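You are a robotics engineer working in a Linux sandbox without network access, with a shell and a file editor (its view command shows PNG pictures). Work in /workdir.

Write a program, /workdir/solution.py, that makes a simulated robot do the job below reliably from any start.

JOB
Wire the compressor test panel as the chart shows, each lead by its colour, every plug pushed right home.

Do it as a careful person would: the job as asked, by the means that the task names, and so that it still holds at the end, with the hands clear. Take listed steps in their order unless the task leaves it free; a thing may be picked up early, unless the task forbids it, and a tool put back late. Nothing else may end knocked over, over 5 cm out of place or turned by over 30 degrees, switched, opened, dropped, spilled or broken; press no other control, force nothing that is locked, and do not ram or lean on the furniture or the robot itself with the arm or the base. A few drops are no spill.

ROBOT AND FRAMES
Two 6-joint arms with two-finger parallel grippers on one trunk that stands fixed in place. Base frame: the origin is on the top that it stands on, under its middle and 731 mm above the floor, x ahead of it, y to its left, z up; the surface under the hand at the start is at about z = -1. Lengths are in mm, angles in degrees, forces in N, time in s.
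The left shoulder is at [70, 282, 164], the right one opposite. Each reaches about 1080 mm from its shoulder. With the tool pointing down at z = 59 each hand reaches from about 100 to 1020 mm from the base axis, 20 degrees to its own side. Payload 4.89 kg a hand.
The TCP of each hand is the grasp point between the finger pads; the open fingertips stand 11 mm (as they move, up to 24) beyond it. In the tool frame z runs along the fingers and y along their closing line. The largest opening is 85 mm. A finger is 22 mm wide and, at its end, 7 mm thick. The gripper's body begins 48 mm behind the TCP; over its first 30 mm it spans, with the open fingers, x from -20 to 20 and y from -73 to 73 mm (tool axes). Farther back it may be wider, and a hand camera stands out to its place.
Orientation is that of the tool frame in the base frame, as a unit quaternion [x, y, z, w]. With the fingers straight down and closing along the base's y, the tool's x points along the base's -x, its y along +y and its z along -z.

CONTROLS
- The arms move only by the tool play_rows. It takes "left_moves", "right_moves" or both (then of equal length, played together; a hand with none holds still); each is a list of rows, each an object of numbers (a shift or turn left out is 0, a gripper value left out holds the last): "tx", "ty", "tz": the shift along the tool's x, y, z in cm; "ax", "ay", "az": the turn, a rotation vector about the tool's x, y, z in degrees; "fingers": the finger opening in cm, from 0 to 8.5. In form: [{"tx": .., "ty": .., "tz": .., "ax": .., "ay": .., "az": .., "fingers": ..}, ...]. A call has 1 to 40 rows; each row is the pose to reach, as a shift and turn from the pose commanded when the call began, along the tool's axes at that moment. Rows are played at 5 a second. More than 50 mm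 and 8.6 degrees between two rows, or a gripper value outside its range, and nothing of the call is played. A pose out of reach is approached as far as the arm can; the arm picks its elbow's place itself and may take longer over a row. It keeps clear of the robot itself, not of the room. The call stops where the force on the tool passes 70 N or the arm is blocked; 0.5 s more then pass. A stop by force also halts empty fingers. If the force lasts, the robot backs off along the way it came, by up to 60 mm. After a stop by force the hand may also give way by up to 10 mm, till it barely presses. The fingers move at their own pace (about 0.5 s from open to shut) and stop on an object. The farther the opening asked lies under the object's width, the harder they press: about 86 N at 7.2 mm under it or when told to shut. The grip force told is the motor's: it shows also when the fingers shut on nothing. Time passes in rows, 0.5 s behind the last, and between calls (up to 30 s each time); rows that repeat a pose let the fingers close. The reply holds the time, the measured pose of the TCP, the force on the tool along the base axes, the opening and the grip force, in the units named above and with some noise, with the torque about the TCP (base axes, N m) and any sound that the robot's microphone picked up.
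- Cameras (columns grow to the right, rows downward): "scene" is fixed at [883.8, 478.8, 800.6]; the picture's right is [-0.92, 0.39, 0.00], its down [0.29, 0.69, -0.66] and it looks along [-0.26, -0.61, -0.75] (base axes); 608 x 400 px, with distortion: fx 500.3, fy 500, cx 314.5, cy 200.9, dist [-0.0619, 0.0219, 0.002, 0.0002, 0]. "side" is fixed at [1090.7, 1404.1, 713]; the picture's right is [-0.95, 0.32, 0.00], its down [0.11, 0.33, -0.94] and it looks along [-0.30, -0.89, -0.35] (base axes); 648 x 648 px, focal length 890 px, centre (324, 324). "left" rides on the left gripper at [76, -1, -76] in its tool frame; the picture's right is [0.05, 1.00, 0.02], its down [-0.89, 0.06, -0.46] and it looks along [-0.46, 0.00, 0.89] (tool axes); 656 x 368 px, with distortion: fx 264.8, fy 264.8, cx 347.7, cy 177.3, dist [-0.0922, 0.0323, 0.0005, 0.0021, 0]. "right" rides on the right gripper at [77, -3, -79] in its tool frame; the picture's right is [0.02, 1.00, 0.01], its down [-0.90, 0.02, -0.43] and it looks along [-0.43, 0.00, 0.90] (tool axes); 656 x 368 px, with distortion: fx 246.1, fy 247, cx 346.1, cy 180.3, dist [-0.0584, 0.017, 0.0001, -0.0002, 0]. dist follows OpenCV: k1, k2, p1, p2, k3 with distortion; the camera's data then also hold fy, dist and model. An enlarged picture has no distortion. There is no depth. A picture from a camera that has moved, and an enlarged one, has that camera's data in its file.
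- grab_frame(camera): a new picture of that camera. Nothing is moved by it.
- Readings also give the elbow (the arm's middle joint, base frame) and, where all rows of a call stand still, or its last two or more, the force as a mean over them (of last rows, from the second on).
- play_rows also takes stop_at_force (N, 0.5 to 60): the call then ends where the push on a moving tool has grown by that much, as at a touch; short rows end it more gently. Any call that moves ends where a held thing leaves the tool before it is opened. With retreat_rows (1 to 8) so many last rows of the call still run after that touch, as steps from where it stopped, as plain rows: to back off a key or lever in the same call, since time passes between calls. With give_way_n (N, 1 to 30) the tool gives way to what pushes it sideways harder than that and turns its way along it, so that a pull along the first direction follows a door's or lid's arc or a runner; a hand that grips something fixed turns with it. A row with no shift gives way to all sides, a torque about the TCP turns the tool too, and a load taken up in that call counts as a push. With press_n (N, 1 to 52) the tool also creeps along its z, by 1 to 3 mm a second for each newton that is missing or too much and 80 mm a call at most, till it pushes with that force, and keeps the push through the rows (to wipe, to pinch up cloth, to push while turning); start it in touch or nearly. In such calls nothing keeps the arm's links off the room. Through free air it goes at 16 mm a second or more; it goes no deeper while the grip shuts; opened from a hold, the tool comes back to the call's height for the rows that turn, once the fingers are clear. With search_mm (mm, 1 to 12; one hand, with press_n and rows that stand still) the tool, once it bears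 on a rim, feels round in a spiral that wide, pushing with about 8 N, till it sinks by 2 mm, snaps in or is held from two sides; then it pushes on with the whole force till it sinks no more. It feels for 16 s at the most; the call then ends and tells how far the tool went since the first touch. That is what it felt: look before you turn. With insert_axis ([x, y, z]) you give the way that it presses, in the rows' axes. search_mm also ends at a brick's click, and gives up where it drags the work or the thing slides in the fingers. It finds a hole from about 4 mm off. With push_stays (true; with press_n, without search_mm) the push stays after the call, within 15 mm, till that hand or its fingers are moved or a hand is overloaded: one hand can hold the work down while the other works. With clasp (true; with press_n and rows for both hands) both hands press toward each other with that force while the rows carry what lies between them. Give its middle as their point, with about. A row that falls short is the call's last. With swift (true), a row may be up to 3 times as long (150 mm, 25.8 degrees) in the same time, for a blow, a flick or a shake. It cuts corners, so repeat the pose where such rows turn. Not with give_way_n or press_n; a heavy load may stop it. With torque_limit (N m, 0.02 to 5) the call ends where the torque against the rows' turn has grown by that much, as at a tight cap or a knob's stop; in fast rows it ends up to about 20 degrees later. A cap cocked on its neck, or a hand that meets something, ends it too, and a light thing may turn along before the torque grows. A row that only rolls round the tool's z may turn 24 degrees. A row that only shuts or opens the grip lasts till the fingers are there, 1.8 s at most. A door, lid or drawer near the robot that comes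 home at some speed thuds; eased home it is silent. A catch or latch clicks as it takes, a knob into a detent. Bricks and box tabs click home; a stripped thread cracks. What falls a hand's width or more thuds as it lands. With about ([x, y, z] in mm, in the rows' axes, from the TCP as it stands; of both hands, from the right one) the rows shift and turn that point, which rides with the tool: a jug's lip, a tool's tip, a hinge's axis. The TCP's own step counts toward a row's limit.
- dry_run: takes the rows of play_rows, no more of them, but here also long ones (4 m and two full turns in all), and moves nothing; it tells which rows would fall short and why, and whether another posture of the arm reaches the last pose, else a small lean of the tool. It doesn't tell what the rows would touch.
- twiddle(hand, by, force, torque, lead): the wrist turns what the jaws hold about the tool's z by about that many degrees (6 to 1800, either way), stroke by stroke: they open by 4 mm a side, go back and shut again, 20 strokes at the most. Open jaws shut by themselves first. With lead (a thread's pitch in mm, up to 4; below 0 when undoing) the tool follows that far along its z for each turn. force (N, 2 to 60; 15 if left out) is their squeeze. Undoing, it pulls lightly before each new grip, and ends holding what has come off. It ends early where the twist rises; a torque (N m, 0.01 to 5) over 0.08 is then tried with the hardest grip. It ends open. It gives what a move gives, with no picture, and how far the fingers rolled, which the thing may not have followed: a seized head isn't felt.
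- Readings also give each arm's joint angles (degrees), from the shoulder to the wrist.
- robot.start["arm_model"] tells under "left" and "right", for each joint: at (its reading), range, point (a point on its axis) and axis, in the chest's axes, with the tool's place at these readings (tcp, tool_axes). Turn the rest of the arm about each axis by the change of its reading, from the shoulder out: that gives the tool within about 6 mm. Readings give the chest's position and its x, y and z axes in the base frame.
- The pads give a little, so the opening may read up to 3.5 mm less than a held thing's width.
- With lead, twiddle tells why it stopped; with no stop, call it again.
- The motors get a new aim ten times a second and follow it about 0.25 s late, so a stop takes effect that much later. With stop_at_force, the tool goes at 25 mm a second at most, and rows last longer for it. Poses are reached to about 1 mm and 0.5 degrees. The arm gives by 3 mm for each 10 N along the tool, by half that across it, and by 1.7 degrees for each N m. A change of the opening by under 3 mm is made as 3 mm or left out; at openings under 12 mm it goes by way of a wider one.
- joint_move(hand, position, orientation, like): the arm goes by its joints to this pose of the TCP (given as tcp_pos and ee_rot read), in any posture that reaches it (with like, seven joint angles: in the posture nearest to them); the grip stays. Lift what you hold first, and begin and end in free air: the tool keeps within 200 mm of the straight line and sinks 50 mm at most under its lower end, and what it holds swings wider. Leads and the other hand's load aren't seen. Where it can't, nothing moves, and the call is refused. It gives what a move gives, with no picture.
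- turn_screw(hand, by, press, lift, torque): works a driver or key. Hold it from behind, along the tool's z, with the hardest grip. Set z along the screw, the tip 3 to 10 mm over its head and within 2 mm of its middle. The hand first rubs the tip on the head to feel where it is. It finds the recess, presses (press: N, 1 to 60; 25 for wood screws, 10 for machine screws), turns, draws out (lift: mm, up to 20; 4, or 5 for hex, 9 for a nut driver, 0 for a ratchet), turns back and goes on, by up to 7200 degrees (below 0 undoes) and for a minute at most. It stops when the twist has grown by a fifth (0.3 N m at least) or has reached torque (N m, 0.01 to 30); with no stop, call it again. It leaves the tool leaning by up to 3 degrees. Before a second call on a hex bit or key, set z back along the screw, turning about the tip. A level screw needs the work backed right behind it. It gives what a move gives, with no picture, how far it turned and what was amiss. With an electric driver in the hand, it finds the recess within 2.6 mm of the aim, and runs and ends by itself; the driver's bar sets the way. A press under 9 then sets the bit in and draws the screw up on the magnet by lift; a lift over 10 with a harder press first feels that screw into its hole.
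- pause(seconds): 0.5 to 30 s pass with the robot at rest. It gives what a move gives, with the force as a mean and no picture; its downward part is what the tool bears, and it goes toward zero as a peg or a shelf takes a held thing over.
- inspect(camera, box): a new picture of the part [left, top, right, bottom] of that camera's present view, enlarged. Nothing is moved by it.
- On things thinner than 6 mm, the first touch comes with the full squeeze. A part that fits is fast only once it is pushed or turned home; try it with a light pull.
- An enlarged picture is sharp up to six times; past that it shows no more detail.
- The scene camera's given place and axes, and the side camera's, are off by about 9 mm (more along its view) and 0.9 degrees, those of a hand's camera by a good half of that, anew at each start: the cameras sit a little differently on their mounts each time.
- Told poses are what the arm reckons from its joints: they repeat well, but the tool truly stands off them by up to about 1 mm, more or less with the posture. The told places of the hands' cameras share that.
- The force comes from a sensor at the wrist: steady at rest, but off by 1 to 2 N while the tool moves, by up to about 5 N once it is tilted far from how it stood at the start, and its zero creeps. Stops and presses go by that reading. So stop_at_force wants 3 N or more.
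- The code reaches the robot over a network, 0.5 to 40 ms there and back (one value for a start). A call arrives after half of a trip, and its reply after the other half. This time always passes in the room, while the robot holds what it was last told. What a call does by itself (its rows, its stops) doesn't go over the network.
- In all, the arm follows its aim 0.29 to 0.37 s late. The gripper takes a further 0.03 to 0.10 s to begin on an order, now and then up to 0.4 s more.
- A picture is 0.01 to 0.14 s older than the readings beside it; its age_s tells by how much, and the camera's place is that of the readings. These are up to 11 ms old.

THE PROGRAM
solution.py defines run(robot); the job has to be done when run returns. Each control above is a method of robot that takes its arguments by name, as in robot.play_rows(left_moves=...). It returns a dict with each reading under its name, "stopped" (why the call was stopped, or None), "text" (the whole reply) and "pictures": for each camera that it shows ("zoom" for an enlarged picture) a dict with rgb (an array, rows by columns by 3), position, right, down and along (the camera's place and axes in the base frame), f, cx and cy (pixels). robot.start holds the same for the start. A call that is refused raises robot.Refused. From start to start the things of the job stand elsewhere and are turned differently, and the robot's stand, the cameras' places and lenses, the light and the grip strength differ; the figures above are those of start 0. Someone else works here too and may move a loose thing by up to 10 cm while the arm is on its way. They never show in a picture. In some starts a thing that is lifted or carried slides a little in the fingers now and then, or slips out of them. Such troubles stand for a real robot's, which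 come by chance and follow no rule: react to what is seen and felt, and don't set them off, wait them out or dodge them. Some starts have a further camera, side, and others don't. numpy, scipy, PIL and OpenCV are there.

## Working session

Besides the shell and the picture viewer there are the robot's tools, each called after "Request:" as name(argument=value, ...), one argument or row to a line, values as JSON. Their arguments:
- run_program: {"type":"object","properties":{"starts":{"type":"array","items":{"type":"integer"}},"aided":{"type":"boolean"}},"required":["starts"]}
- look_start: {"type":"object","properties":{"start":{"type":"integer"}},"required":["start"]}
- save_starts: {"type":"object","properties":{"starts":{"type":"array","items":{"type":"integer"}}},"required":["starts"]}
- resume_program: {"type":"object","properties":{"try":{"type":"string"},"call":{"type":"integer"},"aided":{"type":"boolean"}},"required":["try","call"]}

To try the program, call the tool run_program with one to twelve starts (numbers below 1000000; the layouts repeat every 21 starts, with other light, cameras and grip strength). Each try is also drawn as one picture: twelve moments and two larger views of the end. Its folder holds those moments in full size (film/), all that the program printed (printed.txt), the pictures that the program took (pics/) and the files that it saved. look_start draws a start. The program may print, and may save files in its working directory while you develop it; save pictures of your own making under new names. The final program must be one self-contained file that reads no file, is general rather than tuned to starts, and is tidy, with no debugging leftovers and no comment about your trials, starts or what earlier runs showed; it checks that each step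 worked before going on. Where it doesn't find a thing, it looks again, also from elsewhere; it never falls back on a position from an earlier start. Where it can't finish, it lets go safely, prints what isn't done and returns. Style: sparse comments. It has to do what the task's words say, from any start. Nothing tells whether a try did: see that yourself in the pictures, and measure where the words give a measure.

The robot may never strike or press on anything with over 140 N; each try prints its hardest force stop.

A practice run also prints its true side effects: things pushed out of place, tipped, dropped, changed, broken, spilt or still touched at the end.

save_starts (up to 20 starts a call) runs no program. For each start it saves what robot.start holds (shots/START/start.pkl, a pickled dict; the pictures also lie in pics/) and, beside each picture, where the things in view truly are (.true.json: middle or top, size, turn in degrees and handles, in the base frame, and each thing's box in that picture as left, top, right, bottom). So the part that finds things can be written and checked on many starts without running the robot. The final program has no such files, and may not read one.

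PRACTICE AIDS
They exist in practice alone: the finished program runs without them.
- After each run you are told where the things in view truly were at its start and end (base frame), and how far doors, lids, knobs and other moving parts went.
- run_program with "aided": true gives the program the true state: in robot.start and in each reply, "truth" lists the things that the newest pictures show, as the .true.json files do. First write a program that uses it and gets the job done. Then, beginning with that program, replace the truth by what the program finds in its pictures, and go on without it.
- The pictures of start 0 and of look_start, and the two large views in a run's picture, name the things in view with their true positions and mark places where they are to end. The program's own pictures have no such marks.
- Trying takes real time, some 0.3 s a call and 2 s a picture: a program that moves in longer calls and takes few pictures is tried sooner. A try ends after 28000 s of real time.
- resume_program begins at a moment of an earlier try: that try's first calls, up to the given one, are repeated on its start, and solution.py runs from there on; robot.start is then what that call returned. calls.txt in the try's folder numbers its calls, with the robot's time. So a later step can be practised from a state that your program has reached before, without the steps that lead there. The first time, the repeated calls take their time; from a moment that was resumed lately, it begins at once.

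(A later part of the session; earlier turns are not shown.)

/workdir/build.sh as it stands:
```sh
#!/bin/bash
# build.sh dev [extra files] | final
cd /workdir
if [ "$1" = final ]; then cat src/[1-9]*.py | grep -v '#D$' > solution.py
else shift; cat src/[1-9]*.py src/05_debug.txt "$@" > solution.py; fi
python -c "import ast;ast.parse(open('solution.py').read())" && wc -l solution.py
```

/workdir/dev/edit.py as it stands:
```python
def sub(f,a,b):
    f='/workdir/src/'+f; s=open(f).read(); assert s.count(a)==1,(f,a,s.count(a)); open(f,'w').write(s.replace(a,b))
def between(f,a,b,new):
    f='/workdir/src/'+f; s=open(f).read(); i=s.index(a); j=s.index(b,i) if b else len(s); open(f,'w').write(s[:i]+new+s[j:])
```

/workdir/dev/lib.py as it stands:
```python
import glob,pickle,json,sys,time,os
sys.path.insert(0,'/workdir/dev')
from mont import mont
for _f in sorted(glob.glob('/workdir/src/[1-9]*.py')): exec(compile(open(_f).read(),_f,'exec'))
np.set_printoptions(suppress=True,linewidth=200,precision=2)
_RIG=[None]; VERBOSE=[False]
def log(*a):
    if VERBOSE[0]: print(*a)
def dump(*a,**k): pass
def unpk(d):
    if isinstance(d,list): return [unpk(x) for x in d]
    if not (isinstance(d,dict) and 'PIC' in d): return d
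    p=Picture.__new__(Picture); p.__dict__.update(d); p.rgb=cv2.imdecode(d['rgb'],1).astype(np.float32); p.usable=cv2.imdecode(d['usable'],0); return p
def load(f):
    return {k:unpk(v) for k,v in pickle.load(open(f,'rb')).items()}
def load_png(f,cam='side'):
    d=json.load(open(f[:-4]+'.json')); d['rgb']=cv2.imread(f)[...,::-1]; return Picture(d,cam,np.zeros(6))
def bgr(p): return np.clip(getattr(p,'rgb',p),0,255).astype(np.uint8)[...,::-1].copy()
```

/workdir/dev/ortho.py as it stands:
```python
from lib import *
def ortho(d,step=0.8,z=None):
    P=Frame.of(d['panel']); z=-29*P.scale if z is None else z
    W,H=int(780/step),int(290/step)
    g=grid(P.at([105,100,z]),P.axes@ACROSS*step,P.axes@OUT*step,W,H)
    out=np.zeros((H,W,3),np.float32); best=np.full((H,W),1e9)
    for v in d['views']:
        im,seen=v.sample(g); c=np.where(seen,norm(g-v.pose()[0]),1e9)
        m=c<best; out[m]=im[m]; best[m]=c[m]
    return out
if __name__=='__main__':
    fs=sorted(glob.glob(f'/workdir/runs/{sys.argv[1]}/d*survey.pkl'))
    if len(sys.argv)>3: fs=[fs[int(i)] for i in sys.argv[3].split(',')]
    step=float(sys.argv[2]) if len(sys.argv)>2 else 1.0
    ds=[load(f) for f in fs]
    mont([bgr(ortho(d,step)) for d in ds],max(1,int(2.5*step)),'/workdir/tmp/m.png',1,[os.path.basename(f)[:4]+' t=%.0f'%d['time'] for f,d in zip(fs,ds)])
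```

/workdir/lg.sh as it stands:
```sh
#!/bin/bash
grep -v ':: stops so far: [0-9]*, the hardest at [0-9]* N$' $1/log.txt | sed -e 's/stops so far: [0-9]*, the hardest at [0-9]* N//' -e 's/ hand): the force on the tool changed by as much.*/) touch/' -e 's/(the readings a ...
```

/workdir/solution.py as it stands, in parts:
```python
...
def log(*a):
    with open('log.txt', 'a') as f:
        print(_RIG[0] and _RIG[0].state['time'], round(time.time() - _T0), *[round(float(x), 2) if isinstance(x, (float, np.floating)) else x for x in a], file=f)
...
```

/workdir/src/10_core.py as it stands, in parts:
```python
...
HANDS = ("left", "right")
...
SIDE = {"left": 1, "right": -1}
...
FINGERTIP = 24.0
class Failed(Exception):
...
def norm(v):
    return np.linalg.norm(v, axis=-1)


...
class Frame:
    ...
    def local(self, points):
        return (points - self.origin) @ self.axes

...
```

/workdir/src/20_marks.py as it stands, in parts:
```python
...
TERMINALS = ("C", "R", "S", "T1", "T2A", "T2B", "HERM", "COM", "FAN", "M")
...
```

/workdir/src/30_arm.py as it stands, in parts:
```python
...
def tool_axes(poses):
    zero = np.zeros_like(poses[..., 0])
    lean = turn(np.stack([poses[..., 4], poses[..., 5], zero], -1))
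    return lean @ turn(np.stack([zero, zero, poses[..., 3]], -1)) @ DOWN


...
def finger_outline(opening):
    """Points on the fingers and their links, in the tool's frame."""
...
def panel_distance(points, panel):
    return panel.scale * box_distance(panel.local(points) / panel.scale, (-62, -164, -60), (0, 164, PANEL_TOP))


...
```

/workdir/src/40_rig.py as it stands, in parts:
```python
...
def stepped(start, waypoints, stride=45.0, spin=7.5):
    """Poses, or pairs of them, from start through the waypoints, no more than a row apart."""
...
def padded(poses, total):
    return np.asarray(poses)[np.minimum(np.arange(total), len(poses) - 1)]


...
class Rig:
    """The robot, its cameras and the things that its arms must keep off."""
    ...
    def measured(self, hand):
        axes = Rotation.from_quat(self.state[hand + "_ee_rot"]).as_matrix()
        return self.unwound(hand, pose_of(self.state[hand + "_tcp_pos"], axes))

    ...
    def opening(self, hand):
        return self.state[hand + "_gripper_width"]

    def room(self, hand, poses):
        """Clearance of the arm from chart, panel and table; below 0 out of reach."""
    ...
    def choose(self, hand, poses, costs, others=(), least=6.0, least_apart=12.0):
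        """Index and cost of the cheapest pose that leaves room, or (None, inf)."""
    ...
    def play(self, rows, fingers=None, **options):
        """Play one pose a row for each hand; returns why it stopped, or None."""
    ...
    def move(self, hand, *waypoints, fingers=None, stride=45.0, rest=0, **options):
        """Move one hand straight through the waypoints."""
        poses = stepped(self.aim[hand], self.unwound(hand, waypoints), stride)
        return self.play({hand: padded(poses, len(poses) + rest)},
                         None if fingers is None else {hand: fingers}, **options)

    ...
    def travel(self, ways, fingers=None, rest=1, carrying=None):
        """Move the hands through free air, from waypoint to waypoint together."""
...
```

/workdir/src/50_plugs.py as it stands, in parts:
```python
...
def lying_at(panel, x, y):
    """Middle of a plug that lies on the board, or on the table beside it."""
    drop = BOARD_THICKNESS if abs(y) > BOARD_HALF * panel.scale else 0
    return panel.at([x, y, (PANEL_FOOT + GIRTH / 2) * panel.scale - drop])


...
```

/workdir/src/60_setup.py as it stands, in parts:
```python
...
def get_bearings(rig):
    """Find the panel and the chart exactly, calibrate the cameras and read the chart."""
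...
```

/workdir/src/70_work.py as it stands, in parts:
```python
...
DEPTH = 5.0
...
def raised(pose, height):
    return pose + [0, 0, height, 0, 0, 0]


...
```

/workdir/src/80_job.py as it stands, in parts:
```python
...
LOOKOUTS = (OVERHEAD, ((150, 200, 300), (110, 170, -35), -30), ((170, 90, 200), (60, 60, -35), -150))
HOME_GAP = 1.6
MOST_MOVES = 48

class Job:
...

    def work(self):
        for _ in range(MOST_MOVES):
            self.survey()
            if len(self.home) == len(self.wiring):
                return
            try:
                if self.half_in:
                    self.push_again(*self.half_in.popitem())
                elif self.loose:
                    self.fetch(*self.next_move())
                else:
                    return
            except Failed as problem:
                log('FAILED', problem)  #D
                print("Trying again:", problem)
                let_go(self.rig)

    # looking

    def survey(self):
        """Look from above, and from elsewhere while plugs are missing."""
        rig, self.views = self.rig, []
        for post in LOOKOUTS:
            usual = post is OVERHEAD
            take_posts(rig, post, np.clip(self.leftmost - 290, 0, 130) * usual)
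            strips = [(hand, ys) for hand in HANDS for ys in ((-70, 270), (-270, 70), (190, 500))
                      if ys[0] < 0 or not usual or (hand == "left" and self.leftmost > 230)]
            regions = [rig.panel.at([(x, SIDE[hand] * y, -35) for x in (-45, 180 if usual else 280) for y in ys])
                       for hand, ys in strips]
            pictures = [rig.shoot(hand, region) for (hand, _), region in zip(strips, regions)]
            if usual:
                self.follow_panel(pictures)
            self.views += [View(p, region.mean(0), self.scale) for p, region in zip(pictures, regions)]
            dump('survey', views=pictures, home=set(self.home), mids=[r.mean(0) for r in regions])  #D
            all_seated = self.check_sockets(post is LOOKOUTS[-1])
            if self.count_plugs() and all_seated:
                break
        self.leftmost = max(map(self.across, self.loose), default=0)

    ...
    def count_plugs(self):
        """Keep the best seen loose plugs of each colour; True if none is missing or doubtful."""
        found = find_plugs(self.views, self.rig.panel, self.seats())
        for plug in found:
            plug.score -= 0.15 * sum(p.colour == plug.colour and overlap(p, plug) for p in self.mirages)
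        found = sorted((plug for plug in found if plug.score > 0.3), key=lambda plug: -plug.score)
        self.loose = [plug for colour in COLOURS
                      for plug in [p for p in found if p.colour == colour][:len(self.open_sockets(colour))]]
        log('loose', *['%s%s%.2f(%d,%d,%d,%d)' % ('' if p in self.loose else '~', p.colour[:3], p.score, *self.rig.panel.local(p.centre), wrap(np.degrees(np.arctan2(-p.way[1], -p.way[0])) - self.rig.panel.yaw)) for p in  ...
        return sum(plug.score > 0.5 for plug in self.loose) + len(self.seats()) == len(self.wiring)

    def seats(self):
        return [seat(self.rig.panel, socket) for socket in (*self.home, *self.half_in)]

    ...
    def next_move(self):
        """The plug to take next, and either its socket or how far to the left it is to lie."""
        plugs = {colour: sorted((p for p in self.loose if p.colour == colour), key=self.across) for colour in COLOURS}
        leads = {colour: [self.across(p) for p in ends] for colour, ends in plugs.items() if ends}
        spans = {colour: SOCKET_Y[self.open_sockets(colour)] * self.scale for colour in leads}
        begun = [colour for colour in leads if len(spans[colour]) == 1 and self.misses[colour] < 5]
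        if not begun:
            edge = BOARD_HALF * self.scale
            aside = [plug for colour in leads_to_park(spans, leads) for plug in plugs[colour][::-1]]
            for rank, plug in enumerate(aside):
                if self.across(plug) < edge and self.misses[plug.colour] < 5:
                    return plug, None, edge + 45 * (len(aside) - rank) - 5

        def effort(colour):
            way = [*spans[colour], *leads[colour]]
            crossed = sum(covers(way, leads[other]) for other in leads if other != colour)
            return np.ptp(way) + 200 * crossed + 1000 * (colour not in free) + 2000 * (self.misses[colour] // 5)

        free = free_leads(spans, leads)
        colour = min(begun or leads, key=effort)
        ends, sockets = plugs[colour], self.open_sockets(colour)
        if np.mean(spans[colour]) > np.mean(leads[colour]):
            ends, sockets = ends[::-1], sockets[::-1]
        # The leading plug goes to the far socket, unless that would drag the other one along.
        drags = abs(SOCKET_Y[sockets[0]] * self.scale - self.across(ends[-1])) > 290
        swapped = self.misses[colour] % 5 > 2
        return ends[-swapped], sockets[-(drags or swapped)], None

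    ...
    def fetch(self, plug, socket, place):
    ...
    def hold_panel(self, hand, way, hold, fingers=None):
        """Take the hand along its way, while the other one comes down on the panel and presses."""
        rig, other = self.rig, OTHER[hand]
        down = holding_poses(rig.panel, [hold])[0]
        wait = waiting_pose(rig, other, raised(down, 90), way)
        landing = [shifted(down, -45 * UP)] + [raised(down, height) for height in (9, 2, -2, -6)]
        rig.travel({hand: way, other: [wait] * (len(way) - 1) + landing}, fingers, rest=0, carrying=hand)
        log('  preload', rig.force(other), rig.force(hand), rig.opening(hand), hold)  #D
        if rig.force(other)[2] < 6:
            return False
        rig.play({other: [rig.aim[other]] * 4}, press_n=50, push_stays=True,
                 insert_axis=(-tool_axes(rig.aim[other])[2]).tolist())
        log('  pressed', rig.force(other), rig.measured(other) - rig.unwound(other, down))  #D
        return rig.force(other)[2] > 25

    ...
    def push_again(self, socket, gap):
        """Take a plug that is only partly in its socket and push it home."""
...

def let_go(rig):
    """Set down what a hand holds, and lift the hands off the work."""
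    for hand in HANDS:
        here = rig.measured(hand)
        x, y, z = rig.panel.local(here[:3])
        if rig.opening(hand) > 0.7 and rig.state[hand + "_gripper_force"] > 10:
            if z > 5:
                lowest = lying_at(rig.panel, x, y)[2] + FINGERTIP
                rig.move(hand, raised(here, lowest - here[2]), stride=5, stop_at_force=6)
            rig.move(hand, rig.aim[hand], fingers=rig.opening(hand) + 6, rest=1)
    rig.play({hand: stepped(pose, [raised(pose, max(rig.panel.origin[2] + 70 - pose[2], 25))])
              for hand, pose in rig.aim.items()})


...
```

View /workdir/tmp/m.png

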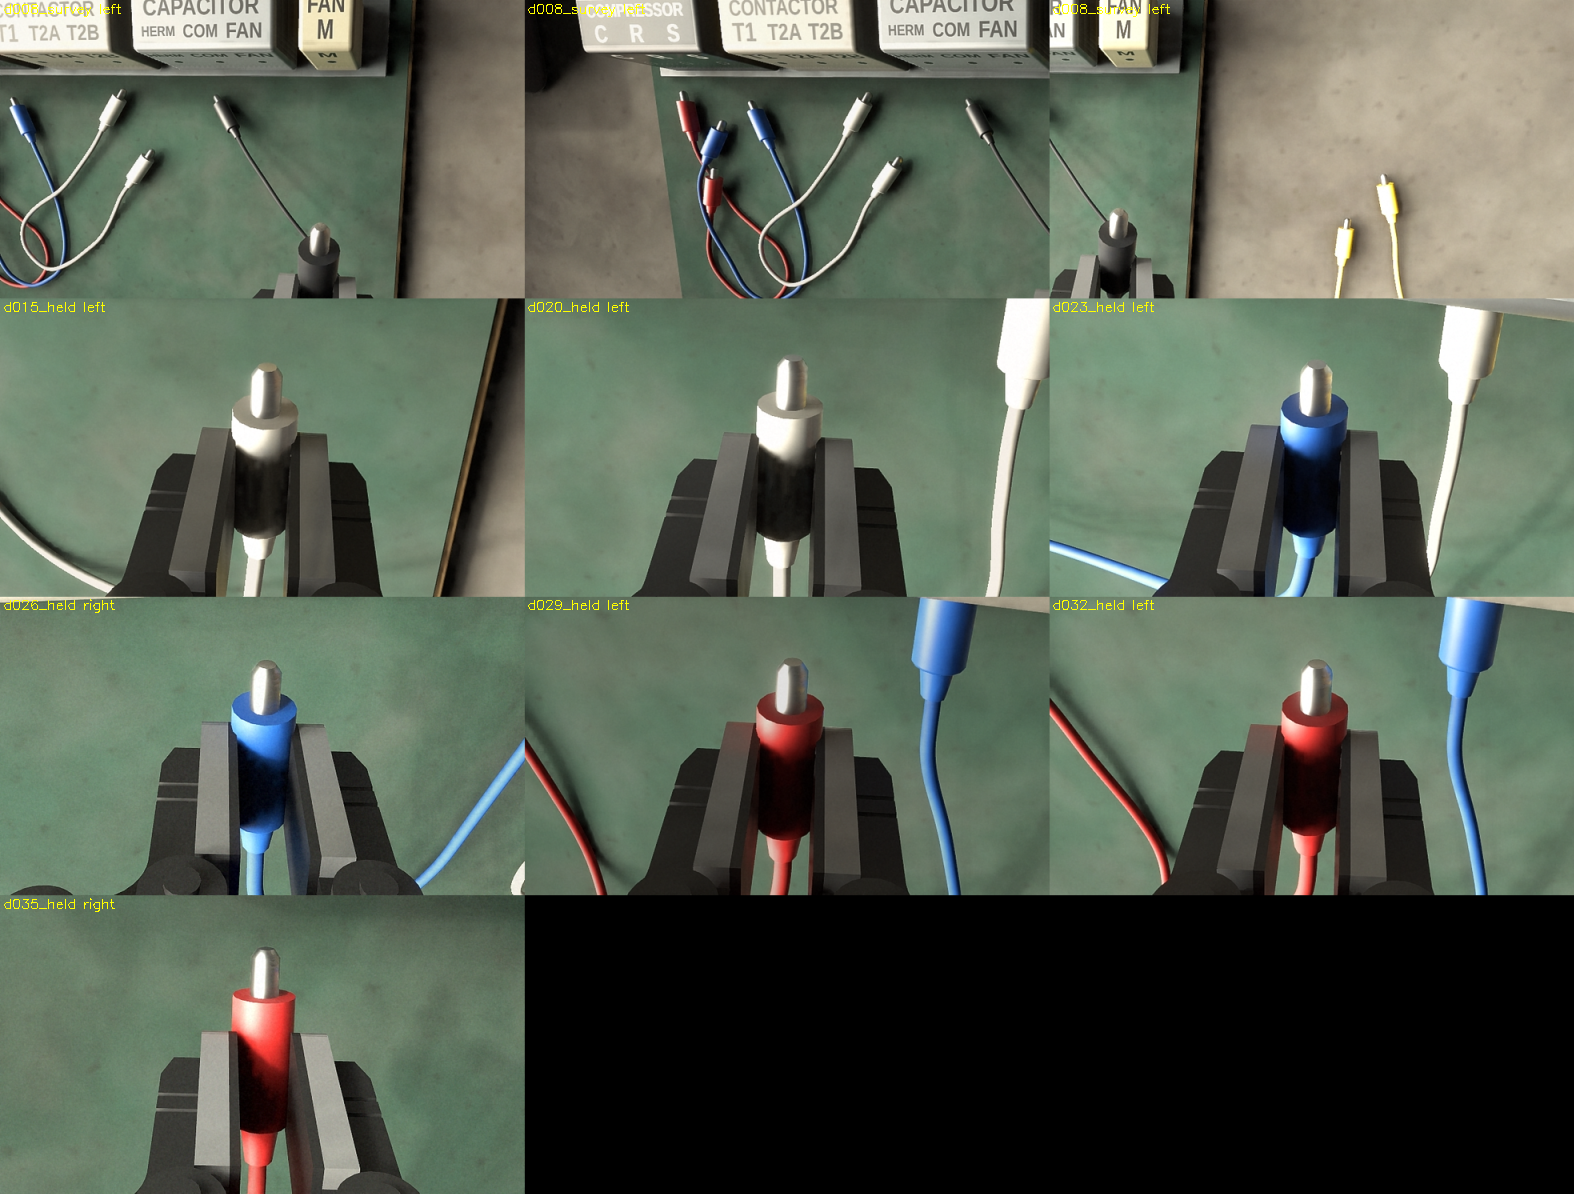

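```bash
cd /workdir/dev && cat > e1.py <<'E'
from edit import *
f='80_job.py'
sub(f,"return ends[-swapped], sockets[-(drags or swapped)], None","return ends[-1 if swapped else 0], sockets[-1 if drags or swapped else 0], None")
sub(f,"for height in (9, 2, -2, -6)]","for height in LANDING]")
sub(f,"HOME_GAP = 1.6\n","LANDING = (14, 6, 3.5, 2, 0.7, -0.6, -2, -4, -6)\nHOME_GAP = 1.6\n")
between(f,"def let_go(rig):",None,'''def holds(rig, hand):
    return rig.opening(hand) > 0.7 and rig.state[hand + "_gripper_force"] > 10


def let_go(rig):
    """Set down what a hand holds, and lift the hands off the work."""
    for hand in HANDS:
        if holds(rig, hand):
            here = rig.measured(hand)
            x, y, z = rig.panel.local(here[:3])
            if z > 5:
                lowest = lying_at(rig.panel, x, y)[2] + FINGERTIP - DEPTH
                rig.move(hand, raised(here, lowest - here[2]), stride=5, stop_at_force=6)
                here = rig.measured(hand)
            # A plug that its cable pulls aside wedges between fingers that are only just open.
            widths = rig.opening(hand) + np.array([34, 24, 14, 6])
            free = [panel_distance(here[:3] + finger_outline(width) @ tool_axes(here).T, rig.panel).min() > 2
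                    for width in widths]
            rig.play({hand: [raised(here, height) for height in (0, 0, 1, 3, 5, 8, 12, 18, 26)]},
                     {hand: np.minimum(padded(widths[::-1], 9), widths[np.argmax(free) if any(free) else -1])})
    rig.play({hand: stepped(pose, [raised(pose, max(rig.panel.origin[2] + 70 - pose[2], 25))])
              for hand, pose in rig.aim.items()})


def withdraw(rig):
    """Leave both hands high over the work, as far from the chart as they can be."""
    chosen = {}
    for hand in ("right", "left"):
        poses = np.array([(x, SIDE[hand] * y, rig.panel.origin[2] + z, 0, 0, 0) for x, y, z in
                          itertools.product(range(250, 551, 50), range(0, 401, 50), (220, 280, 340))])
        costs = 0.05 * norm(poses - rig.aim[hand]) - np.minimum(rig.room(hand, poses), 90)
        index, _ = rig.choose(hand, poses, costs, chosen.values(), -10, 40)
        chosen[hand] = rig.aim[hand] if index is None else poses[index]
    rig.travel({hand: [pose] for hand, pose in chosen.items()}, dict.fromkeys(HANDS, 60), rest=2)
    log('withdrawn', [rig.room(hand, rig.aim[hand]) for hand in HANDS])  #D


def run(robot):
    rig, job = Rig(robot), None
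    try:
        job = Job(rig, get_bearings(rig))
        job.work()
    except (Failed, robot.Refused) as problem:
        print("Stopped:", problem)
    try:
        if job:
            let_go(rig)
            withdraw(rig)
    except (Failed, robot.Refused) as problem:
        print("The hands could not be drawn back:", problem)
    undone = [name for socket, name in enumerate(TERMINALS) if not job or socket not in job.home]
    print("Not wired: " + ", ".join(undone) if undone else "All plugs are home.")
''')
between(f,"    def work(self):","    # looking",'''    def work(self):
        for _ in range(MOST_MOVES):
            try:
                self.survey()
                if self.half_in:
                    self.push_again(*self.half_in.popitem())
                elif self.loose:
                    self.fetch(*self.next_move())
                else:
                    return
            except Failed as problem:
                log('FAILED', problem)  #D
                print("Trying again:", problem)
                let_go(self.rig)

''')
sub(f,'''* usual)
            strips''','''* usual)
            if any(holds(rig, hand) for hand in HANDS):
                raise Failed("a lead is still in the fingers")
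            strips''')
sub(f,'''        return sum(plug.score > 0.5 for plug in self.loose) + len(self.seats()) == len(self.wiring)''',
'''        complete = len(self.loose) + len(self.seats()) == len(self.wiring)
        return complete and (not self.loose or self.next_move()[0].score > 0.48)''')
sub(f,"True if none is missing or doubtful.","True if none is missing and the next one is sure.")
E
python e1.py && cd .. && ./build.sh dev
```

```text
1738 solution.py
```

Request:
run_program(
  starts=[0,15,12],
  aided=true,
)

```text
start 0: the program ran to its end; ended at 547 s after 356 calls; force stops 1, the hardest at 70 N; side effects: none; picture: runs/014_start0/film.png
truly, at the start (base frame, mm): black test lead middle [604.0, 94.0, 13.0]; black bullet plug middle [508.0, 70.0, 17.0], turned 101.0 degrees; black bullet plug middle [508.0, 110.0, 17.0], turned 100.0 degrees; red test lead middle [637.0, -160.0, 15.0]; red bullet plug middle [587.0, -170.0, 18.0], turned 67.0 degrees; red bullet plug middle [526.0, -198.0, 17.0], turned 92.0 degrees; yellow test lead middle [611.0, 146.0, 13.0]; yellow bullet plug middle [510.0, 143.0, 17.0], turned 88.0 degrees; yellow bullet plug middle [524.0, 176.0, 17.0], turned 58.0 degrees; blue test lead middle [626.0, -131.0, 18.0]; blue bullet plug middle [543.0, -175.0, 18.0], turned 71.0 degrees; blue bullet plug middle [527.0, -125.0, 16.0], turned 113.0 degrees; white test lead middle [614.0, -80.0, 16.0]; white bullet plug middle [514.0, -33.0, 16.0], turned 57.0 degrees; white bullet plug middle [564.0, -7.0, 16.0], turned 53.0 degrees; wiring job board middle [554.0, -7.0, 5.0], turned 93.0 degrees
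truly, at the end (base frame, mm): black test lead middle [578.0, -114.0, 44.0]; black bullet plug middle [495.0, -68.0, 51.0], turned 93.0 degrees; black bullet plug middle [502.0, -185.0, 51.0], turned 93.0 degrees; red test lead middle [581.0, -103.0, 39.0]; red bullet plug middle [493.0, -35.0, 50.0], turned 92.0 degrees; red bullet plug middle [500.0, -152.0, 51.0], turned -87.0 degrees; yellow test lead middle [566.0, -31.0, 44.0]; yellow bullet plug middle [488.0, 51.0, 51.0], turned 93.0 degrees; yellow bullet plug middle [498.0, -119.0, 51.0], turned 93.0 degrees; blue test lead middle [582.0, 53.0, 31.0]; blue bullet plug middle [491.0, -1.0, 50.0], turned 93.0 degrees; blue bullet plug middle [486.0, 84.0, 50.0], turned 94.0 degrees; white test lead middle [577.0, 147.0, 32.0]; white bullet plug middle [485.0, 117.0, 51.0], turned 93.0 degrees; white bullet plug middle [482.0, 169.0, 51.0], turned 93.0 degrees; compressor test panel middle [441.0, -11.0, 46.0], turned 93.0 degrees
All plugs are home.

start 15: the program ran to its end; ended at 862 s after 577 calls; force stops 0; side effects: none; picture: runs/014_start15/film.png
truly, at the start (base frame, mm): black test lead middle [611.0, -134.0, 7.0]; black bullet plug middle [516.0, -136.0, 11.0], turned 63.0 degrees; black bullet plug middle [535.0, -59.0, 11.0], turned 32.0 degrees; red test lead middle [556.0, -390.0, 7.0]; red bullet plug middle [487.0, -403.0, 11.0], turned 49.0 degrees; red bullet plug middle [448.0, -329.0, 11.0], turned 61.0 degrees; yellow test lead middle [582.0, -70.0, 8.0]; yellow bullet plug middle [487.0, -37.0, 11.0], turned 45.0 degrees; yellow bullet plug middle [513.0, -2.0, 11.0], turned 83.0 degrees; blue test lead middle [607.0, -257.0, 9.0]; blue bullet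 plug middle [530.0, -283.0, 11.0], turned 73.0 degrees; blue bullet plug middle [502.0, -261.0, 11.0], turned 118.0 degrees; white test lead middle [568.0, -186.0, 8.0]; white bullet plug middle [470.0, -193.0, 11.0], turned 59.0 degrees; white bullet plug middle [483.0, -117.0, 11.0], turned 85.0 degrees; compressor test panel middle [398.0, -175.0, 42.0], turned 81.0 degrees
truly, at the end (base frame, mm): black test lead middle [512.0, -320.0, 34.0]; black bullet plug middle [445.0, -244.0, 47.0], turned 81.0 degrees; black bullet plug middle [427.0, -368.0, 47.0], turned 82.0 degrees; red test lead middle [532.0, -286.0, 26.0]; red bullet plug middle [432.0, -333.0, 47.0], turned 82.0 degrees; red bullet plug middle [451.0, -209.0, 47.0], turned 81.0 degrees; yellow test lead middle [524.0, -221.0, 40.0]; yellow bullet plug middle [464.0, -119.0, 47.0], turned 81.0 degrees; yellow bullet plug middle [437.0, -298.0, 47.0], turned 82.0 degrees; blue test lead middle [553.0, -148.0, 25.0]; blue bullet plug middle [456.0, -174.0, 47.0], turned 82.0 degrees; blue bullet plug middle [469.0, -84.0, 47.0], turned 82.0 degrees; white test lead middle [497.0, -28.0, 28.0]; white bullet plug middle [458.0, -146.0, 11.0], turned -14.0 degrees; white bullet plug middle [483.0, 6.0, 47.0], turned -98.0 degrees; compressor test panel middle [401.0, -173.0, 42.0], turned 81.0 degrees
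Trying again: a white plug is out of reach
Trying again: a white plug is out of reach
Trying again: a white plug is out of reach
Trying again: a white plug is out of reach
Trying again: a white plug is out of reach
Trying again: a white plug is out of reach
Trying again: a white plug is out of reach
Trying again: a white plug is out of reach
Trying again: a red plug is out of reach
Trying again: a red plug is out of reach
Trying again: a red plug is out of reach
Trying again: a red plug is out of reach
Trying again: a red plug is out of reach
Trying again: a white plug is out of reach
Trying again: a white plug is out of reach
Trying again: a white plug is out of reach
Trying again: a white plug is out of reach
Trying again: a white plug is out of reach
Trying again: a white plug is out of reach
Trying again: a white plug is out of reach
Trying again: a white plug is out of reach
Trying again: a white plug is out of reach
Trying again: a white plug is out of reach
Trying again: a white plug is out of reach
Trying again: a white plug is out of reach
Trying again: a white plug is out of reach
Trying again: a white plug is out of reach
Trying again: a white plug is out of reach
Trying again: a white plug is out of reach
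Trying again: a white plug is out of reach
Trying again: a white plug is out of reach
Trying again: a white plug is out of reach
Not wired: FAN

start 12: the program ran to its end; ended at 855 s after 728 calls; force stops 2, the hardest at 70 N; side effects: test panel tipped; test panel was pushed out of place; picture: runs/014_start12/film.png
truly, at the start (base frame, mm): black test lead middle [642.0, -139.0, 8.0]; black bullet plug middle [535.0, -139.0, 11.0], turned 93.0 degrees; black bullet plug middle [568.0, -84.0, 11.0], turned 76.0 degrees; red test lead middle [542.0, -417.0, 8.0]; red bullet plug middle [480.0, -371.0, 11.0], turned 47.0 degrees; red bullet plug middle [448.0, -380.0, 11.0], turned 37.0 degrees; yellow test lead middle [599.0, -52.0, 8.0]; yellow bullet plug middle [498.0, -7.0, 11.0], turned 62.0 degrees; yellow bullet plug middle [534.0, -5.0, 11.0], turned 71.0 degrees; blue test lead middle [582.0, -291.0, 8.0]; blue bullet plug middle [487.0, -277.0, 11.0], turned 89.0 degrees; blue bullet plug middle [494.0, -256.0, 11.0], turned 84.0 degrees; white test lead middle [617.0, -231.0, 8.0]; white bullet plug middle [500.0, -228.0, 11.0], turned 86.0 degrees; white bullet plug middle [569.0, -154.0, 11.0], turned 79.0 degrees; wiring chart middle [215.0, -94.0, 126.0], turned 78.0 degrees
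truly, at the end (base frame, mm): black test lead middle [731.0, -91.0, 13.0]; black bullet plug middle [676.0, -70.0, 87.0], turned 67.0 degrees; black bullet plug middle [736.0, -83.0, -153.0], turned -82.0 degrees; red test lead middle [715.0, -99.0, 103.0]; red bullet plug middle [677.0, -38.0, 88.0], turned 95.0 degrees; red bullet plug middle [674.0, -152.0, 85.0], turned -13.0 degrees; yellow test lead middle [662.0, 162.0, -4.0]; yellow bullet plug middle [565.0, 173.0, -1.0], turned 73.0 degrees; yellow bullet plug middle [578.0, 213.0, -1.0], turned 72.0 degrees; blue test lead middle [576.0, -81.0, 20.0]; blue bullet plug middle [602.0, -19.0, 11.0], turned -44.0 degrees; blue bullet plug middle [620.0, 21.0, 11.0], turned 0.0 degrees; white test lead middle [688.0, 123.0, 187.0]; white bullet plug middle [680.0, 109.0, 91.0], turned 78.0 degrees; white bullet plug middle [681.0, 159.0, 92.0], turned 70.0 degrees; compressor test panel middle [682.0, -11.0, 39.0], turned 89.0 degrees
Trying again: a black plug slipped out of the fingers
Trying again: a black plug slipped out of the fingers
Trying again: the panel was lost from sight
Trying again: the panel was lost from sight
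Trying again: the panel was lost from sight
Trying again: the panel was lost from sight
Trying again: the panel was lost from sight
Trying again: the panel was lost from sight
Trying again: the panel was lost from sight
Trying again: the panel was lost from sight
Trying again: the panel was lost from sight
Trying again: the panel was lost from sight
Trying again: the panel was lost from sight
Trying again: the panel was lost from sight
Trying again: the panel was lost from sight
Trying again: the panel was lost from sight
Trying again: the panel was lost from sight
Trying again: the panel was lost from sight
Trying again: the panel was lost from sight
Trying again: the panel was lost from sight
Trying again: the panel was lost from sight
Trying again: the panel was lost from sight
Trying again: the panel was lost from sight
Trying again: the panel was lost from sight
Trying again: the panel was lost from sight
Trying again: the panel was lost from sight
Trying again: the panel was lost from sight
Trying again: the panel was lost from sight
Trying again: the panel was lost from sight
Not wired: C, S, HERM
```

```bash
cd /workdir && ./lg.sh runs/014_start12 230 | grep -v 'push \|local\|can \|close\|shut\|landed\|pressed\|laid\|touch\|lost from' | awk '/loose/{n++; if(n%4!=1) next}1' | sed -n '1,200p' | awk '$1>120' | grep -v 'grasp' | head -75; ./lg.sh runs/014_start0 200 | grep -B4 -A3 '70 N'
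```

```text
127.1 panel 40 [ 444.19 -177.18 44.1 -6.15 1.14]
127.1 loose yel0.90(91,401,-44,-12) yel0.88(83,361,-45,-12) blu0.85(53,-94,-32,4) blu0.84(59,-73,-32,-1) red0.84(56,-189,-32,-38) whi0.83(122,36,-33,-5) red0.79(26,-201,-32,-44) whi0.75(62,-44,-32,0) bla0.52(80,276,-45,-20) bla0.4
127.1 FETCH white [122.24 36.51 -33.17] M None
147.4 preload [-1.8 -0.7 12. ] [ 0.4 -0.2 -0.2] 11.5 [ 78 10 -10 60]
148.8 held 0.49 [-0.86 0. -0.42] 3.26 roll -10
153.0 :: heard: snap
158.5 panel 40 [ 444.37 -177.09 44.05 -6.14 1.14]
158.5 FETCH white [ 58.68 -36.98 -32.72] FAN None
179.6 :: stopped in row 22 (right hand): the force on the tool passed its limit at 70 N 
179.6 preload [-7. -5.9 16.6] [ 0.1 0.1 -0.1] 11.5 [ 50 10 -10 30]
181.0 held 0.54 [-0.31 0. 0.05] -0.94 roll -20
186.4 :: heard: snap
191.1 panel 40 [ 444.43 -176.75 44.22 -6.13 1.14]
191.1 FETCH blue [ 59.03 -73.2 -32.14] COM None
212.4 preload [-0.3 -2.2 13.7] [ 0. -0.4 0.1] 11.1 [ 6 10 -10 30]
213.8 held 0.69 [-0.21 0. 1.04] -0.03 roll -10
224.3 panel 40 [ 444.49 -176.84 44.21 -6.16 1.14]
224.3 FETCH blue [ 83.8 89.22 -33.06] COM None
242.4 preload [-5.2 -2.9 15. ] [0.7 0.4 0. ] 11.5 [ 6 10 -10 30]
243.8 held 0.75 [-0.98 0. 1.09] 0.14 roll -10
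249.3 :: heard: snap
254.0 panel 39 [ 444.61 -176.33 44.19 -6.15 1.14]
254.0 loose yel0.92(91,400,-44,-12) blu0.89(50,-85,-33,49) yel0.85(82,360,-44,-12) red0.81(55,-190,-32,-41) red0.73(25,-201,-32,-39) bla0.50(131,238,-21,-10) bla0.48(96,312,-46,-29) ~bla0.45(156,-223,-34,168) ~bla0.45(80,276,-45,-
254.0 FETCH blue [ 50.45 -85.27 -33.05] T2B None
277.4 preload [-1.9 -1.7 14. ] [ 0.5 0.7 -0.2] 11.5 [ 78 0 -20 -30]
278.8 held 0.72 [-0.47 0. 0.23] -1.44 roll 10
284.3 :: heard: snap
286.9 way 1 7 [65.4 33.96 26.86]
289.4 panel 40 [ 444.64 -176.13 44.09 -6.18 1.14]
289.4 FETCH red [ 55.64 -190.68 -32.63] T2A None
289.4 way 1 13 [40.1 44.3 25.2]
313.9 :: stopped in row 25 (right hand): the force on the tool passed its limit at 70 N 
313.9 preload [0.7 0.8 1.5] [0.9 0.2 0.5] 11.5 [-94 0 -20 60]
313.9 held 0.63 [-0.45 0. -0.36] 1.85 roll -20
326.0 panel 40 [ 444.52 -176.29 44.1 -6.19 1.14]
326.0 FETCH red [ 83.78 -26.99 -32.76] T2A None
347.8 preload [-2.2 -1.2 15. ] [0. 0.5 0. ] 11.5 [ 50 0 -20 -30]
349.3 held 0.76 [-0.24 0. 0.5 ] -2.58 roll 10
353.5 :: heard: snap
356.1 way 1 8 [49.87 33.99 26.96]
358.8 panel 40 [ 444.7 -176.05 44.16 -6.2 1.14]
358.8 FETCH red [ 27.64 -175.37 -34.7 ] R None
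358.8 way 1 10 [74.64 42.83 37.42]
380.9 preload [-0.3 1.9 11.9] [ 0.9 0.9 -0.4] 11.5 [-50 -20 -20 -30]
382.4 held 0.74 [0.1 0. 0.15] -1.93 roll 0
386.6 :: heard: snap
389.5 way 2 13 [60.59 26.48 29.23]
393.2 panel 40 [ 444.8 -175.92 44.15 -6.2 1.14]
393.2 loose yel0.92(91,400,-44,-13) yel0.84(82,360,-44,-11) bla0.47(95,312,-45,-30) bla0.46(79,274,-44,-18)
417.6 FETCH black [ 79.25 275.25 -45.14] T1 None
449.9 way 1 43 [60.86 33.86 32.73]
460.4 preload [ 0. 0.9 11. ] [ 0.7 1.2 -0.3] 11.5 [ 6 -20 -20 -30]
461.8 held 0.59 [-0.91 0. 0.61] 1.8 roll 0
466.0 :: heard: snap
468.9 way 1 9 [50.73 34. 40.78]
471.8 panel 40 [ 444.97 -175.93 44.12 -6.21 1.14]
471.8 seat T1 red 0.4 -0.76
471.8 FETCH black [124.35 254.89 -42.35] C None
491.9 way 1 29 [35.33 29.22 26.51]
498.4 preload [-0.6 3.2 13.3] [ 0.3 0.6 -0.3] 11.5 [-50 -20 -20 0]
499.9 held 0.59 [ 0.44 -0. 0.66] -4.13 roll -5
504.1 :: the left forearm leant on something, up to 5 N
505.1 :: left hand out of reach, approached as far as the arm can: row 2 (row 2: the arm would meet the other arm; short by 5.0 mm and 0.0 degrees) the right forearm leant on something, up to 10 N
506.1 :: left hand out of reach, approached as far as the arm can: row 2 (row 2: the arm would meet the other arm; short by 5.0 mm and 0.0 degrees) the right forearm leant on something, up to 22 N
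507.1 :: left hand out of reach, approached as far as the arm can: row 2 (row 2: the arm would meet the other arm; short by 5.0 mm and 0.0 degrees) the right forearm leant on something, up to 23 N
508.2 :: left hand out of reach, approached as far as the arm can: row 2 (row 2: the arm would meet the other arm; short by 5.0 mm and 0.0 degrees) the right forearm leant on something, up to 24 N
509.6 :: the right forearm leant on something, up to 22 N
510.9 way 2 14 [68.97 23.31 27.44]
514.8 panel 40 [ 445.21 -176.03 44.27 -6.26 1.14]
514.8 seat T1 red 0.45 -0.6
514.8 loose yel0.90(90,399,-43,-12) yel0.86(81,359,-44,-11) ~red0.54(56,-165,-28,46)
523.0 seat T1 red 0.46 -0.57
540.2 seat T1 red 0.45 -0.59
540.2 FETCH black [ 57.11 -166.33 -29.83] C None
574.8 :: the left upper arm leant on something, up to 20 N
215.3 landed [ 0.37 0.25 -0.3 0.13 0.18 -0.19] [0.5 0.1 1. ] 20.1
216.7 shut 12.0 11.84 [ 0. -0.3 1.1]
216.7 way 2 27 [72.9 32.37 23.69]
222.8 preload [-1.6 -1. 9.1] [ 1.1 -0.5 0.7] 12.0 [ 6 10 -10 60]
223.7 :: stopped in row 2 (right hand): the force on the tool passed its limit at 70 N 
223.7 pressed [0.4 0.9 0.6] [-1.38 -1.17 -1.37 -0.27 -0.58 0.45]
223.7 local 4 [-0.47 -0.52 0. -0.12 0. ]
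223.7 held 0.7 [0.23 0. 0.56] -0.78 roll -10
```

View /workdir/runs/014_start12/film.png

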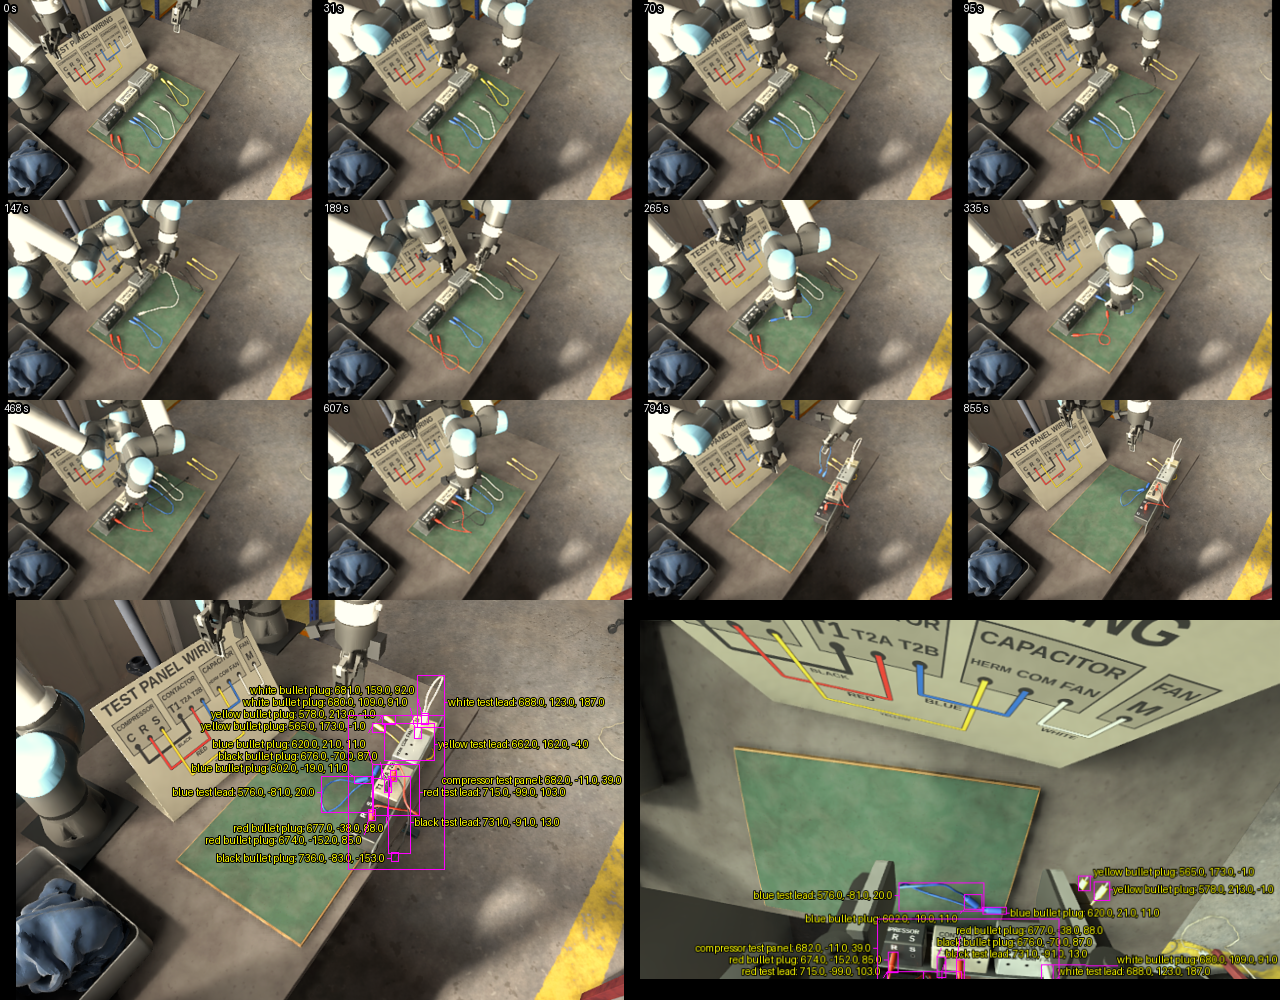

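```bash
cd /workdir && ./lg.sh runs/014_start12 200 | grep -v 'local\|pressed\|lost from\|seat T1\|panel 40' | awk '($1>208 && $1<226) || ($1>497 && $1<505)|| ($1>539 && $1<800)' | head -120; grep -h -o 'passed its limit at [0-9]* N.*' runs/*/log.txt | cut -c1-200 | sort | uniq -c
```

```text
212.4 preload [-0.3 -2.2 13.7] [ 0. -0.4 0.1] 11.1 [ 6 10 -10 30]
213.8 held 0.69 [-0.21 0. 1.04] -0.03 roll -10
213.8 can 10.33 [ 8.36 -0. 24.54] 140.56 38.93
218.8 :: stopped in row 5 (left) touch
218.8 laid [ 96.8 89.22 -11.09] 0.57 11.1
224.3 loose yel0.89(91,401,-44,-13) blu0.87(49,-84,-33,52) blu0.87(83,89,-33,-10) yel0.86(82,361,-45,-11) red0.84(55,-189,-32,-40) red0.70(25,-201,-32,-40) bla0.51(96,313,-46,-31) bla0.47(80,276,-45,-
224.3 FETCH blue [ 83.8 89.22 -33.06] COM None
224.3 grasp 103.23 wire left 0 [540.03 -97.91 30.13 -16.52 0.11 0.37] 19.43
498.4 preload [-0.6 3.2 13.3] [ 0.3 0.6 -0.3] 11.5 [-50 -20 -20 0]
499.9 held 0.59 [ 0.44 -0. 0.66] -4.13 roll -5
499.9 can 5.24 [ 3.57 -0. 20.72] 60.88 8.64
502.8 push 2.5 [ 4.63 -0.15 -0.09] [ 8.06 -0.13 -1.7 ] [-5.48 8.76 49.1 ]
504.1 :: the left forearm leant on something, up to 5 N
504.1 push -2.98 [2.26 0.3 0.01] [ 9.26 -2.82 -2.3 ] [-3.77 8.74 48.1 ]
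540.2 loose yel0.90(90,400,-44,-12) yel0.87(81,360,-44,-11) bla0.70(57,-166,-29,46) ~bla0.45(165,236,-22,175)
540.2 FETCH black [ 57.11 -166.33 -29.83] C None
540.2 grasp 239.32 wire left 16 [ 485.71 -346.01 37.18 40.41 0.34 -0.4 ] 19.43
570.4 close [('black', 0.91, 0), ('black', 0.91, 0), ('black', 0.9, 0), ('black', 0.88, 0)]
570.4 grasp 227.09 wire left 8 [ 484.36 -347.44 35.89 40.13 4.47 -5.3 ] 19.43
574.8 :: the left upper arm leant on something, up to 20 N
574.8 landed [ 0.44 -0.16 2.11 -0.28 0.1 -0.24] [0.7 1.3 0.9] 19.9
575.8 :: the left upper arm leant on something, up to 20 N
575.8 shut 11.5 11.44 [ 1.9 -0.1 3.7]
580.5 :: the left upper arm leant on something, up to 17 N
584.7 preload [ 1. 4.1 11.9] [0.8 0.5 0.2] 11.5 [-50 -20 -20 0]
586.2 held 0.63 [ 0.96 -0. 1.49] -0.34 roll -5
586.2 can 4.43 [ 2.47 -0. 24.09] 48.63 21.12
591.6 :: stopped in row 5 (left) touch
591.6 laid [ 89.74 -81.58 -11. ] 0.63 11.5
595.5 way 1 10 [66.64 33.89 29.72]
598.5 panel 41 [ 445.22 -176.11 44.29 -6.26 1.14]
598.5 loose yel0.92(90,400,-43,-12) yel0.88(81,360,-44,-11) bla0.67(68,-85,-27,36)
598.5 FETCH black [ 68.45 -85.23 -27.83] C None
598.5 grasp 180.49 wire left 8 [ 501.5 -269.7 37.39 29.79 7.87 -13.75] 19.43
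608.2 close [('black', 0.8, 0), ('black', 0.8, 0), ('black', 0.8, 0), ('black', 0.8, 0)]
608.2 grasp 174.12 wire left 8 [ 502.07 -269.65 37.88 29.35 7.4 -13.16] 19.43
612.7 landed [-0.17 -0.25 0.12 -0.01 -0.2 0.19] [0.5 0.2 1.1] 19.9
613.9 shut 11.5 11.44 [ 0.5 -0.1 1.1]
613.9 way 1 24 [33.34 48.13 27.57]
619.4 preload [ 0.7 4.1 12. ] [0.9 0.7 0.7] 11.5 [-50 -20 -20 0]
621.5 held 0.59 [-0.26 -0. 3.13] 9.5 roll -5
621.5 can 4.81 [ 2.4 -0. 24.46] 4.62 45.19
627.8 :: stopped in row 5 (left) touch
627.8 laid [ 90.7 -36.58 -12.44] 2.15 11.5
634.1 panel 41 [ 445.16 -176.15 44.26 -6.28 1.14]
634.1 loose yel0.87(89,400,-43,-10) yel0.85(81,360,-45,-11) bla0.74(76,-33,-32,-7)
634.1 FETCH black [ 76.68 -33.42 -32.67] C None
634.1 grasp 200.29 wire left 8 [ 521.24 -218.65 32.41 -14.1 0.43 1.73] 19.43
643.8 close [('black', 0.73, 1), ('black', 0.7, 1), ('black', 0.7, 1), ('black', 0.69, 1)]
643.8 grasp 253.98 wire left 8 [ 522.34 -218.19 33.38 -5.58 0.39 4. ] 23.31
648.9 landed [-0.24 0.19 -0.18 -0.16 0.03 -0.23] [0.1 1.1 3.4] 22.9
650.2 shut 11.1 11.44 [1.1 2. 3.9]
654.5 preload [ 0. 3.3 11.3] [ 0.3 1.2 -0.3] 0.0 [-50 -20 -20 0]
655.9 FAILED a black plug slipped out of the fingers
656.9 :: stopped in row 2 (right) touch
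661.2 way 2 13 [36.35 33.88 29.58]
664.9 loose yel0.90(89,399,-42,-12) yel0.87(81,360,-45,-12) bla0.64(88,-23,-32,-20)
664.9 FETCH black [ 88.39 -23.21 -32.41] C None
664.9 grasp 486.98 lay left 8 [ 534.15 -210.65 32.5 -26.71 1.07 2.12] 19.43
675.0 close [('black', 0.84, 1), ('black', 0.84, 1), ('black', 0.85, 1), ('black', 0.84, 1)]
675.0 grasp 511.9 lay left 8 [ 534.49 -210.11 33.79 -26.67 1.24 2.47] 18.03
680.0 landed [-0.29 0.41 -0.39 -0.18 0.34 0.22] [0.8 1.1 0.5] 18.1
681.2 shut 11.5 11.44 [1. 1.1 1. ]
685.3 :: stopped in row 5 (left) touch
685.3 laid [ 90.33 16.06 -13. ] 2.37 11.5
691.4 loose yel0.89(90,400,-44,-13) yel0.87(81,360,-45,-12) bla0.70(79,15,-31,-12)
691.4 FETCH black [ 79.62 15.37 -31.03] C None
691.4 grasp 195.86 wire left 8 [ 528.36 -171.02 34.14 -29.19 -0.44 -0.79] 23.31
701.5 close [('black', 0.85, 0), ('black', 0.84, 0), ('black', 0.44, 9), ('black', 0.56, 18), ('black', 0.82, 0), ('black', 0.83, 0), ('black', 0.44, 9)]
701.5 grasp 220.59 wire left 8 [ 529.47 -170.13 34.23 0.71 -0.01 0.72] 27.44
706.6 landed [ 0.03 0.03 -0.53 -0.14 -0.34 0.08] [ 0.9 0.7 -0.1] 27.9
707.9 shut 11.5 11.44 [1.2 1. 0.3]
710.2 :: stopped in row 9 (left hand): the held thing left the tool; the commanded pose is now the measured one
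710.2 preload [0.6 1.1 1. ] [0.8 0.4 0. ] 0.0 [-50 -20 -20 0]
710.2 FAILED a black plug slipped out of the fingers
711.0 way 1 11 [69.94 33.82 21.01]
714.2 loose yel0.87(89,400,-43,-12) yel0.84(80,360,-44,-11) bla0.65(83,41,-29,-31)
714.2 FETCH black [ 83.1 41.45 -29.48] C None
714.2 grasp 458.89 lay left 0 [ 534.31 -145.46 33.81 -38.27 -0.94 -1.19] 19.43
723.9 close [('black', 0.87, 2), ('black', 0.87, 1), ('black', 0.88, 2), ('black', 0.88, 2)]
723.9 grasp 469.77 lay left 0 [ 533.63 -146.04 32.11 -36.72 -2.82 -3.78] 19.43
728.3 landed [ 0.97 -0.26 0.19 0.21 -0.22 0.07] [0.9 0.5 0.6] 19.9
729.5 shut 11.5 11.44 [1.2 0.3 1.4]
734.1 :: stopped in row 5 (left) touch
734.1 laid [ 88.49 -5.87 -14.13] 3.2 11.5
740.5 panel 39 [ 445.51 -176.56 44.23 -6.28 1.14]
740.5 loose yel0.90(89,400,-43,-13) yel0.87(81,360,-44,-11) bla0.61(83,-4,-32,1)
740.5 FETCH black [ 83.29 -4.69 -32.02] C None
740.5 grasp 219.34 wire left 8 [ 532.22 -189.1 32.83 15.61 -1.19 4.27] 27.44
751.1 close [('black', 0.83, 0), ('black', 0.83, 0), ('black', 0.83, 0), ('black', 0.82, 0)]
751.1 grasp 228.63 wire left 8 [ 532.7 -188.97 32.41 15.57 -1.52 5.47] 27.44
756.0 landed [-0.2 -0.53 -0.51 -0.04 -0.14 -0.03] [0.7 0.1 0.7] 27.9
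757.2 shut 11.5 11.44 [0.3 0. 0.3]
761.5 preload [-0.3 0.2 10.1] [ 2.2 8.3 -4.1] 11.5 [-50 -20 -20 0]
762.9 held 0.57 [ 0.68 -0. 0.79] -4.18 roll -5
768.6 :: stopped in row 5 (left) touch
768.6 laid [ 90.63 -66.58 -13.18] 0.75 11.5
779.6 panel 0 [ 445.51 -176.56 44.23 -6.28 1.14]
781.1 :: heard: pop, pop
782.4 panel 0 [ 445.51 -176.56 44.23 -6.28 1.14]
785.2 panel 0 [ 445.51 -176.56 44.23 -6.28 1.14]
788.0 panel 0 [ 445.51 -176.56 44.23 -6.28 1.14]
790.8 panel 0 [ 445.51 -176.56 44.23 -6.28 1.14]
793.6 panel 0 [ 445.51 -176.56 44.23 -6.28 1.14]
796.5 panel 0 [ 445.51 -176.56 44.23 -6.28 1.14]
799.3 panel 0 [ 445.51 -176.56 44.23 -6.28 1.14]
      6 passed its limit at 70 N (the readings are from after the stop); the commanded pose is now the measured one
```

```bash
cd /workdir
cd dev && ls ../runs/014_start12/ | grep survey | tr '\n' ' ' | sed 's/_survey.pkl//g' && python ortho.py 014_start12 1.0 12,15,16,19,20,21,23,24
```

```text
d002 d004 d006 d008 d010 d013 d016 d019 d022 d025 d028 d031 d034 d035 d036 d039 d042 d043 d044 d047 d050 d052 d054 d056 d058 
```

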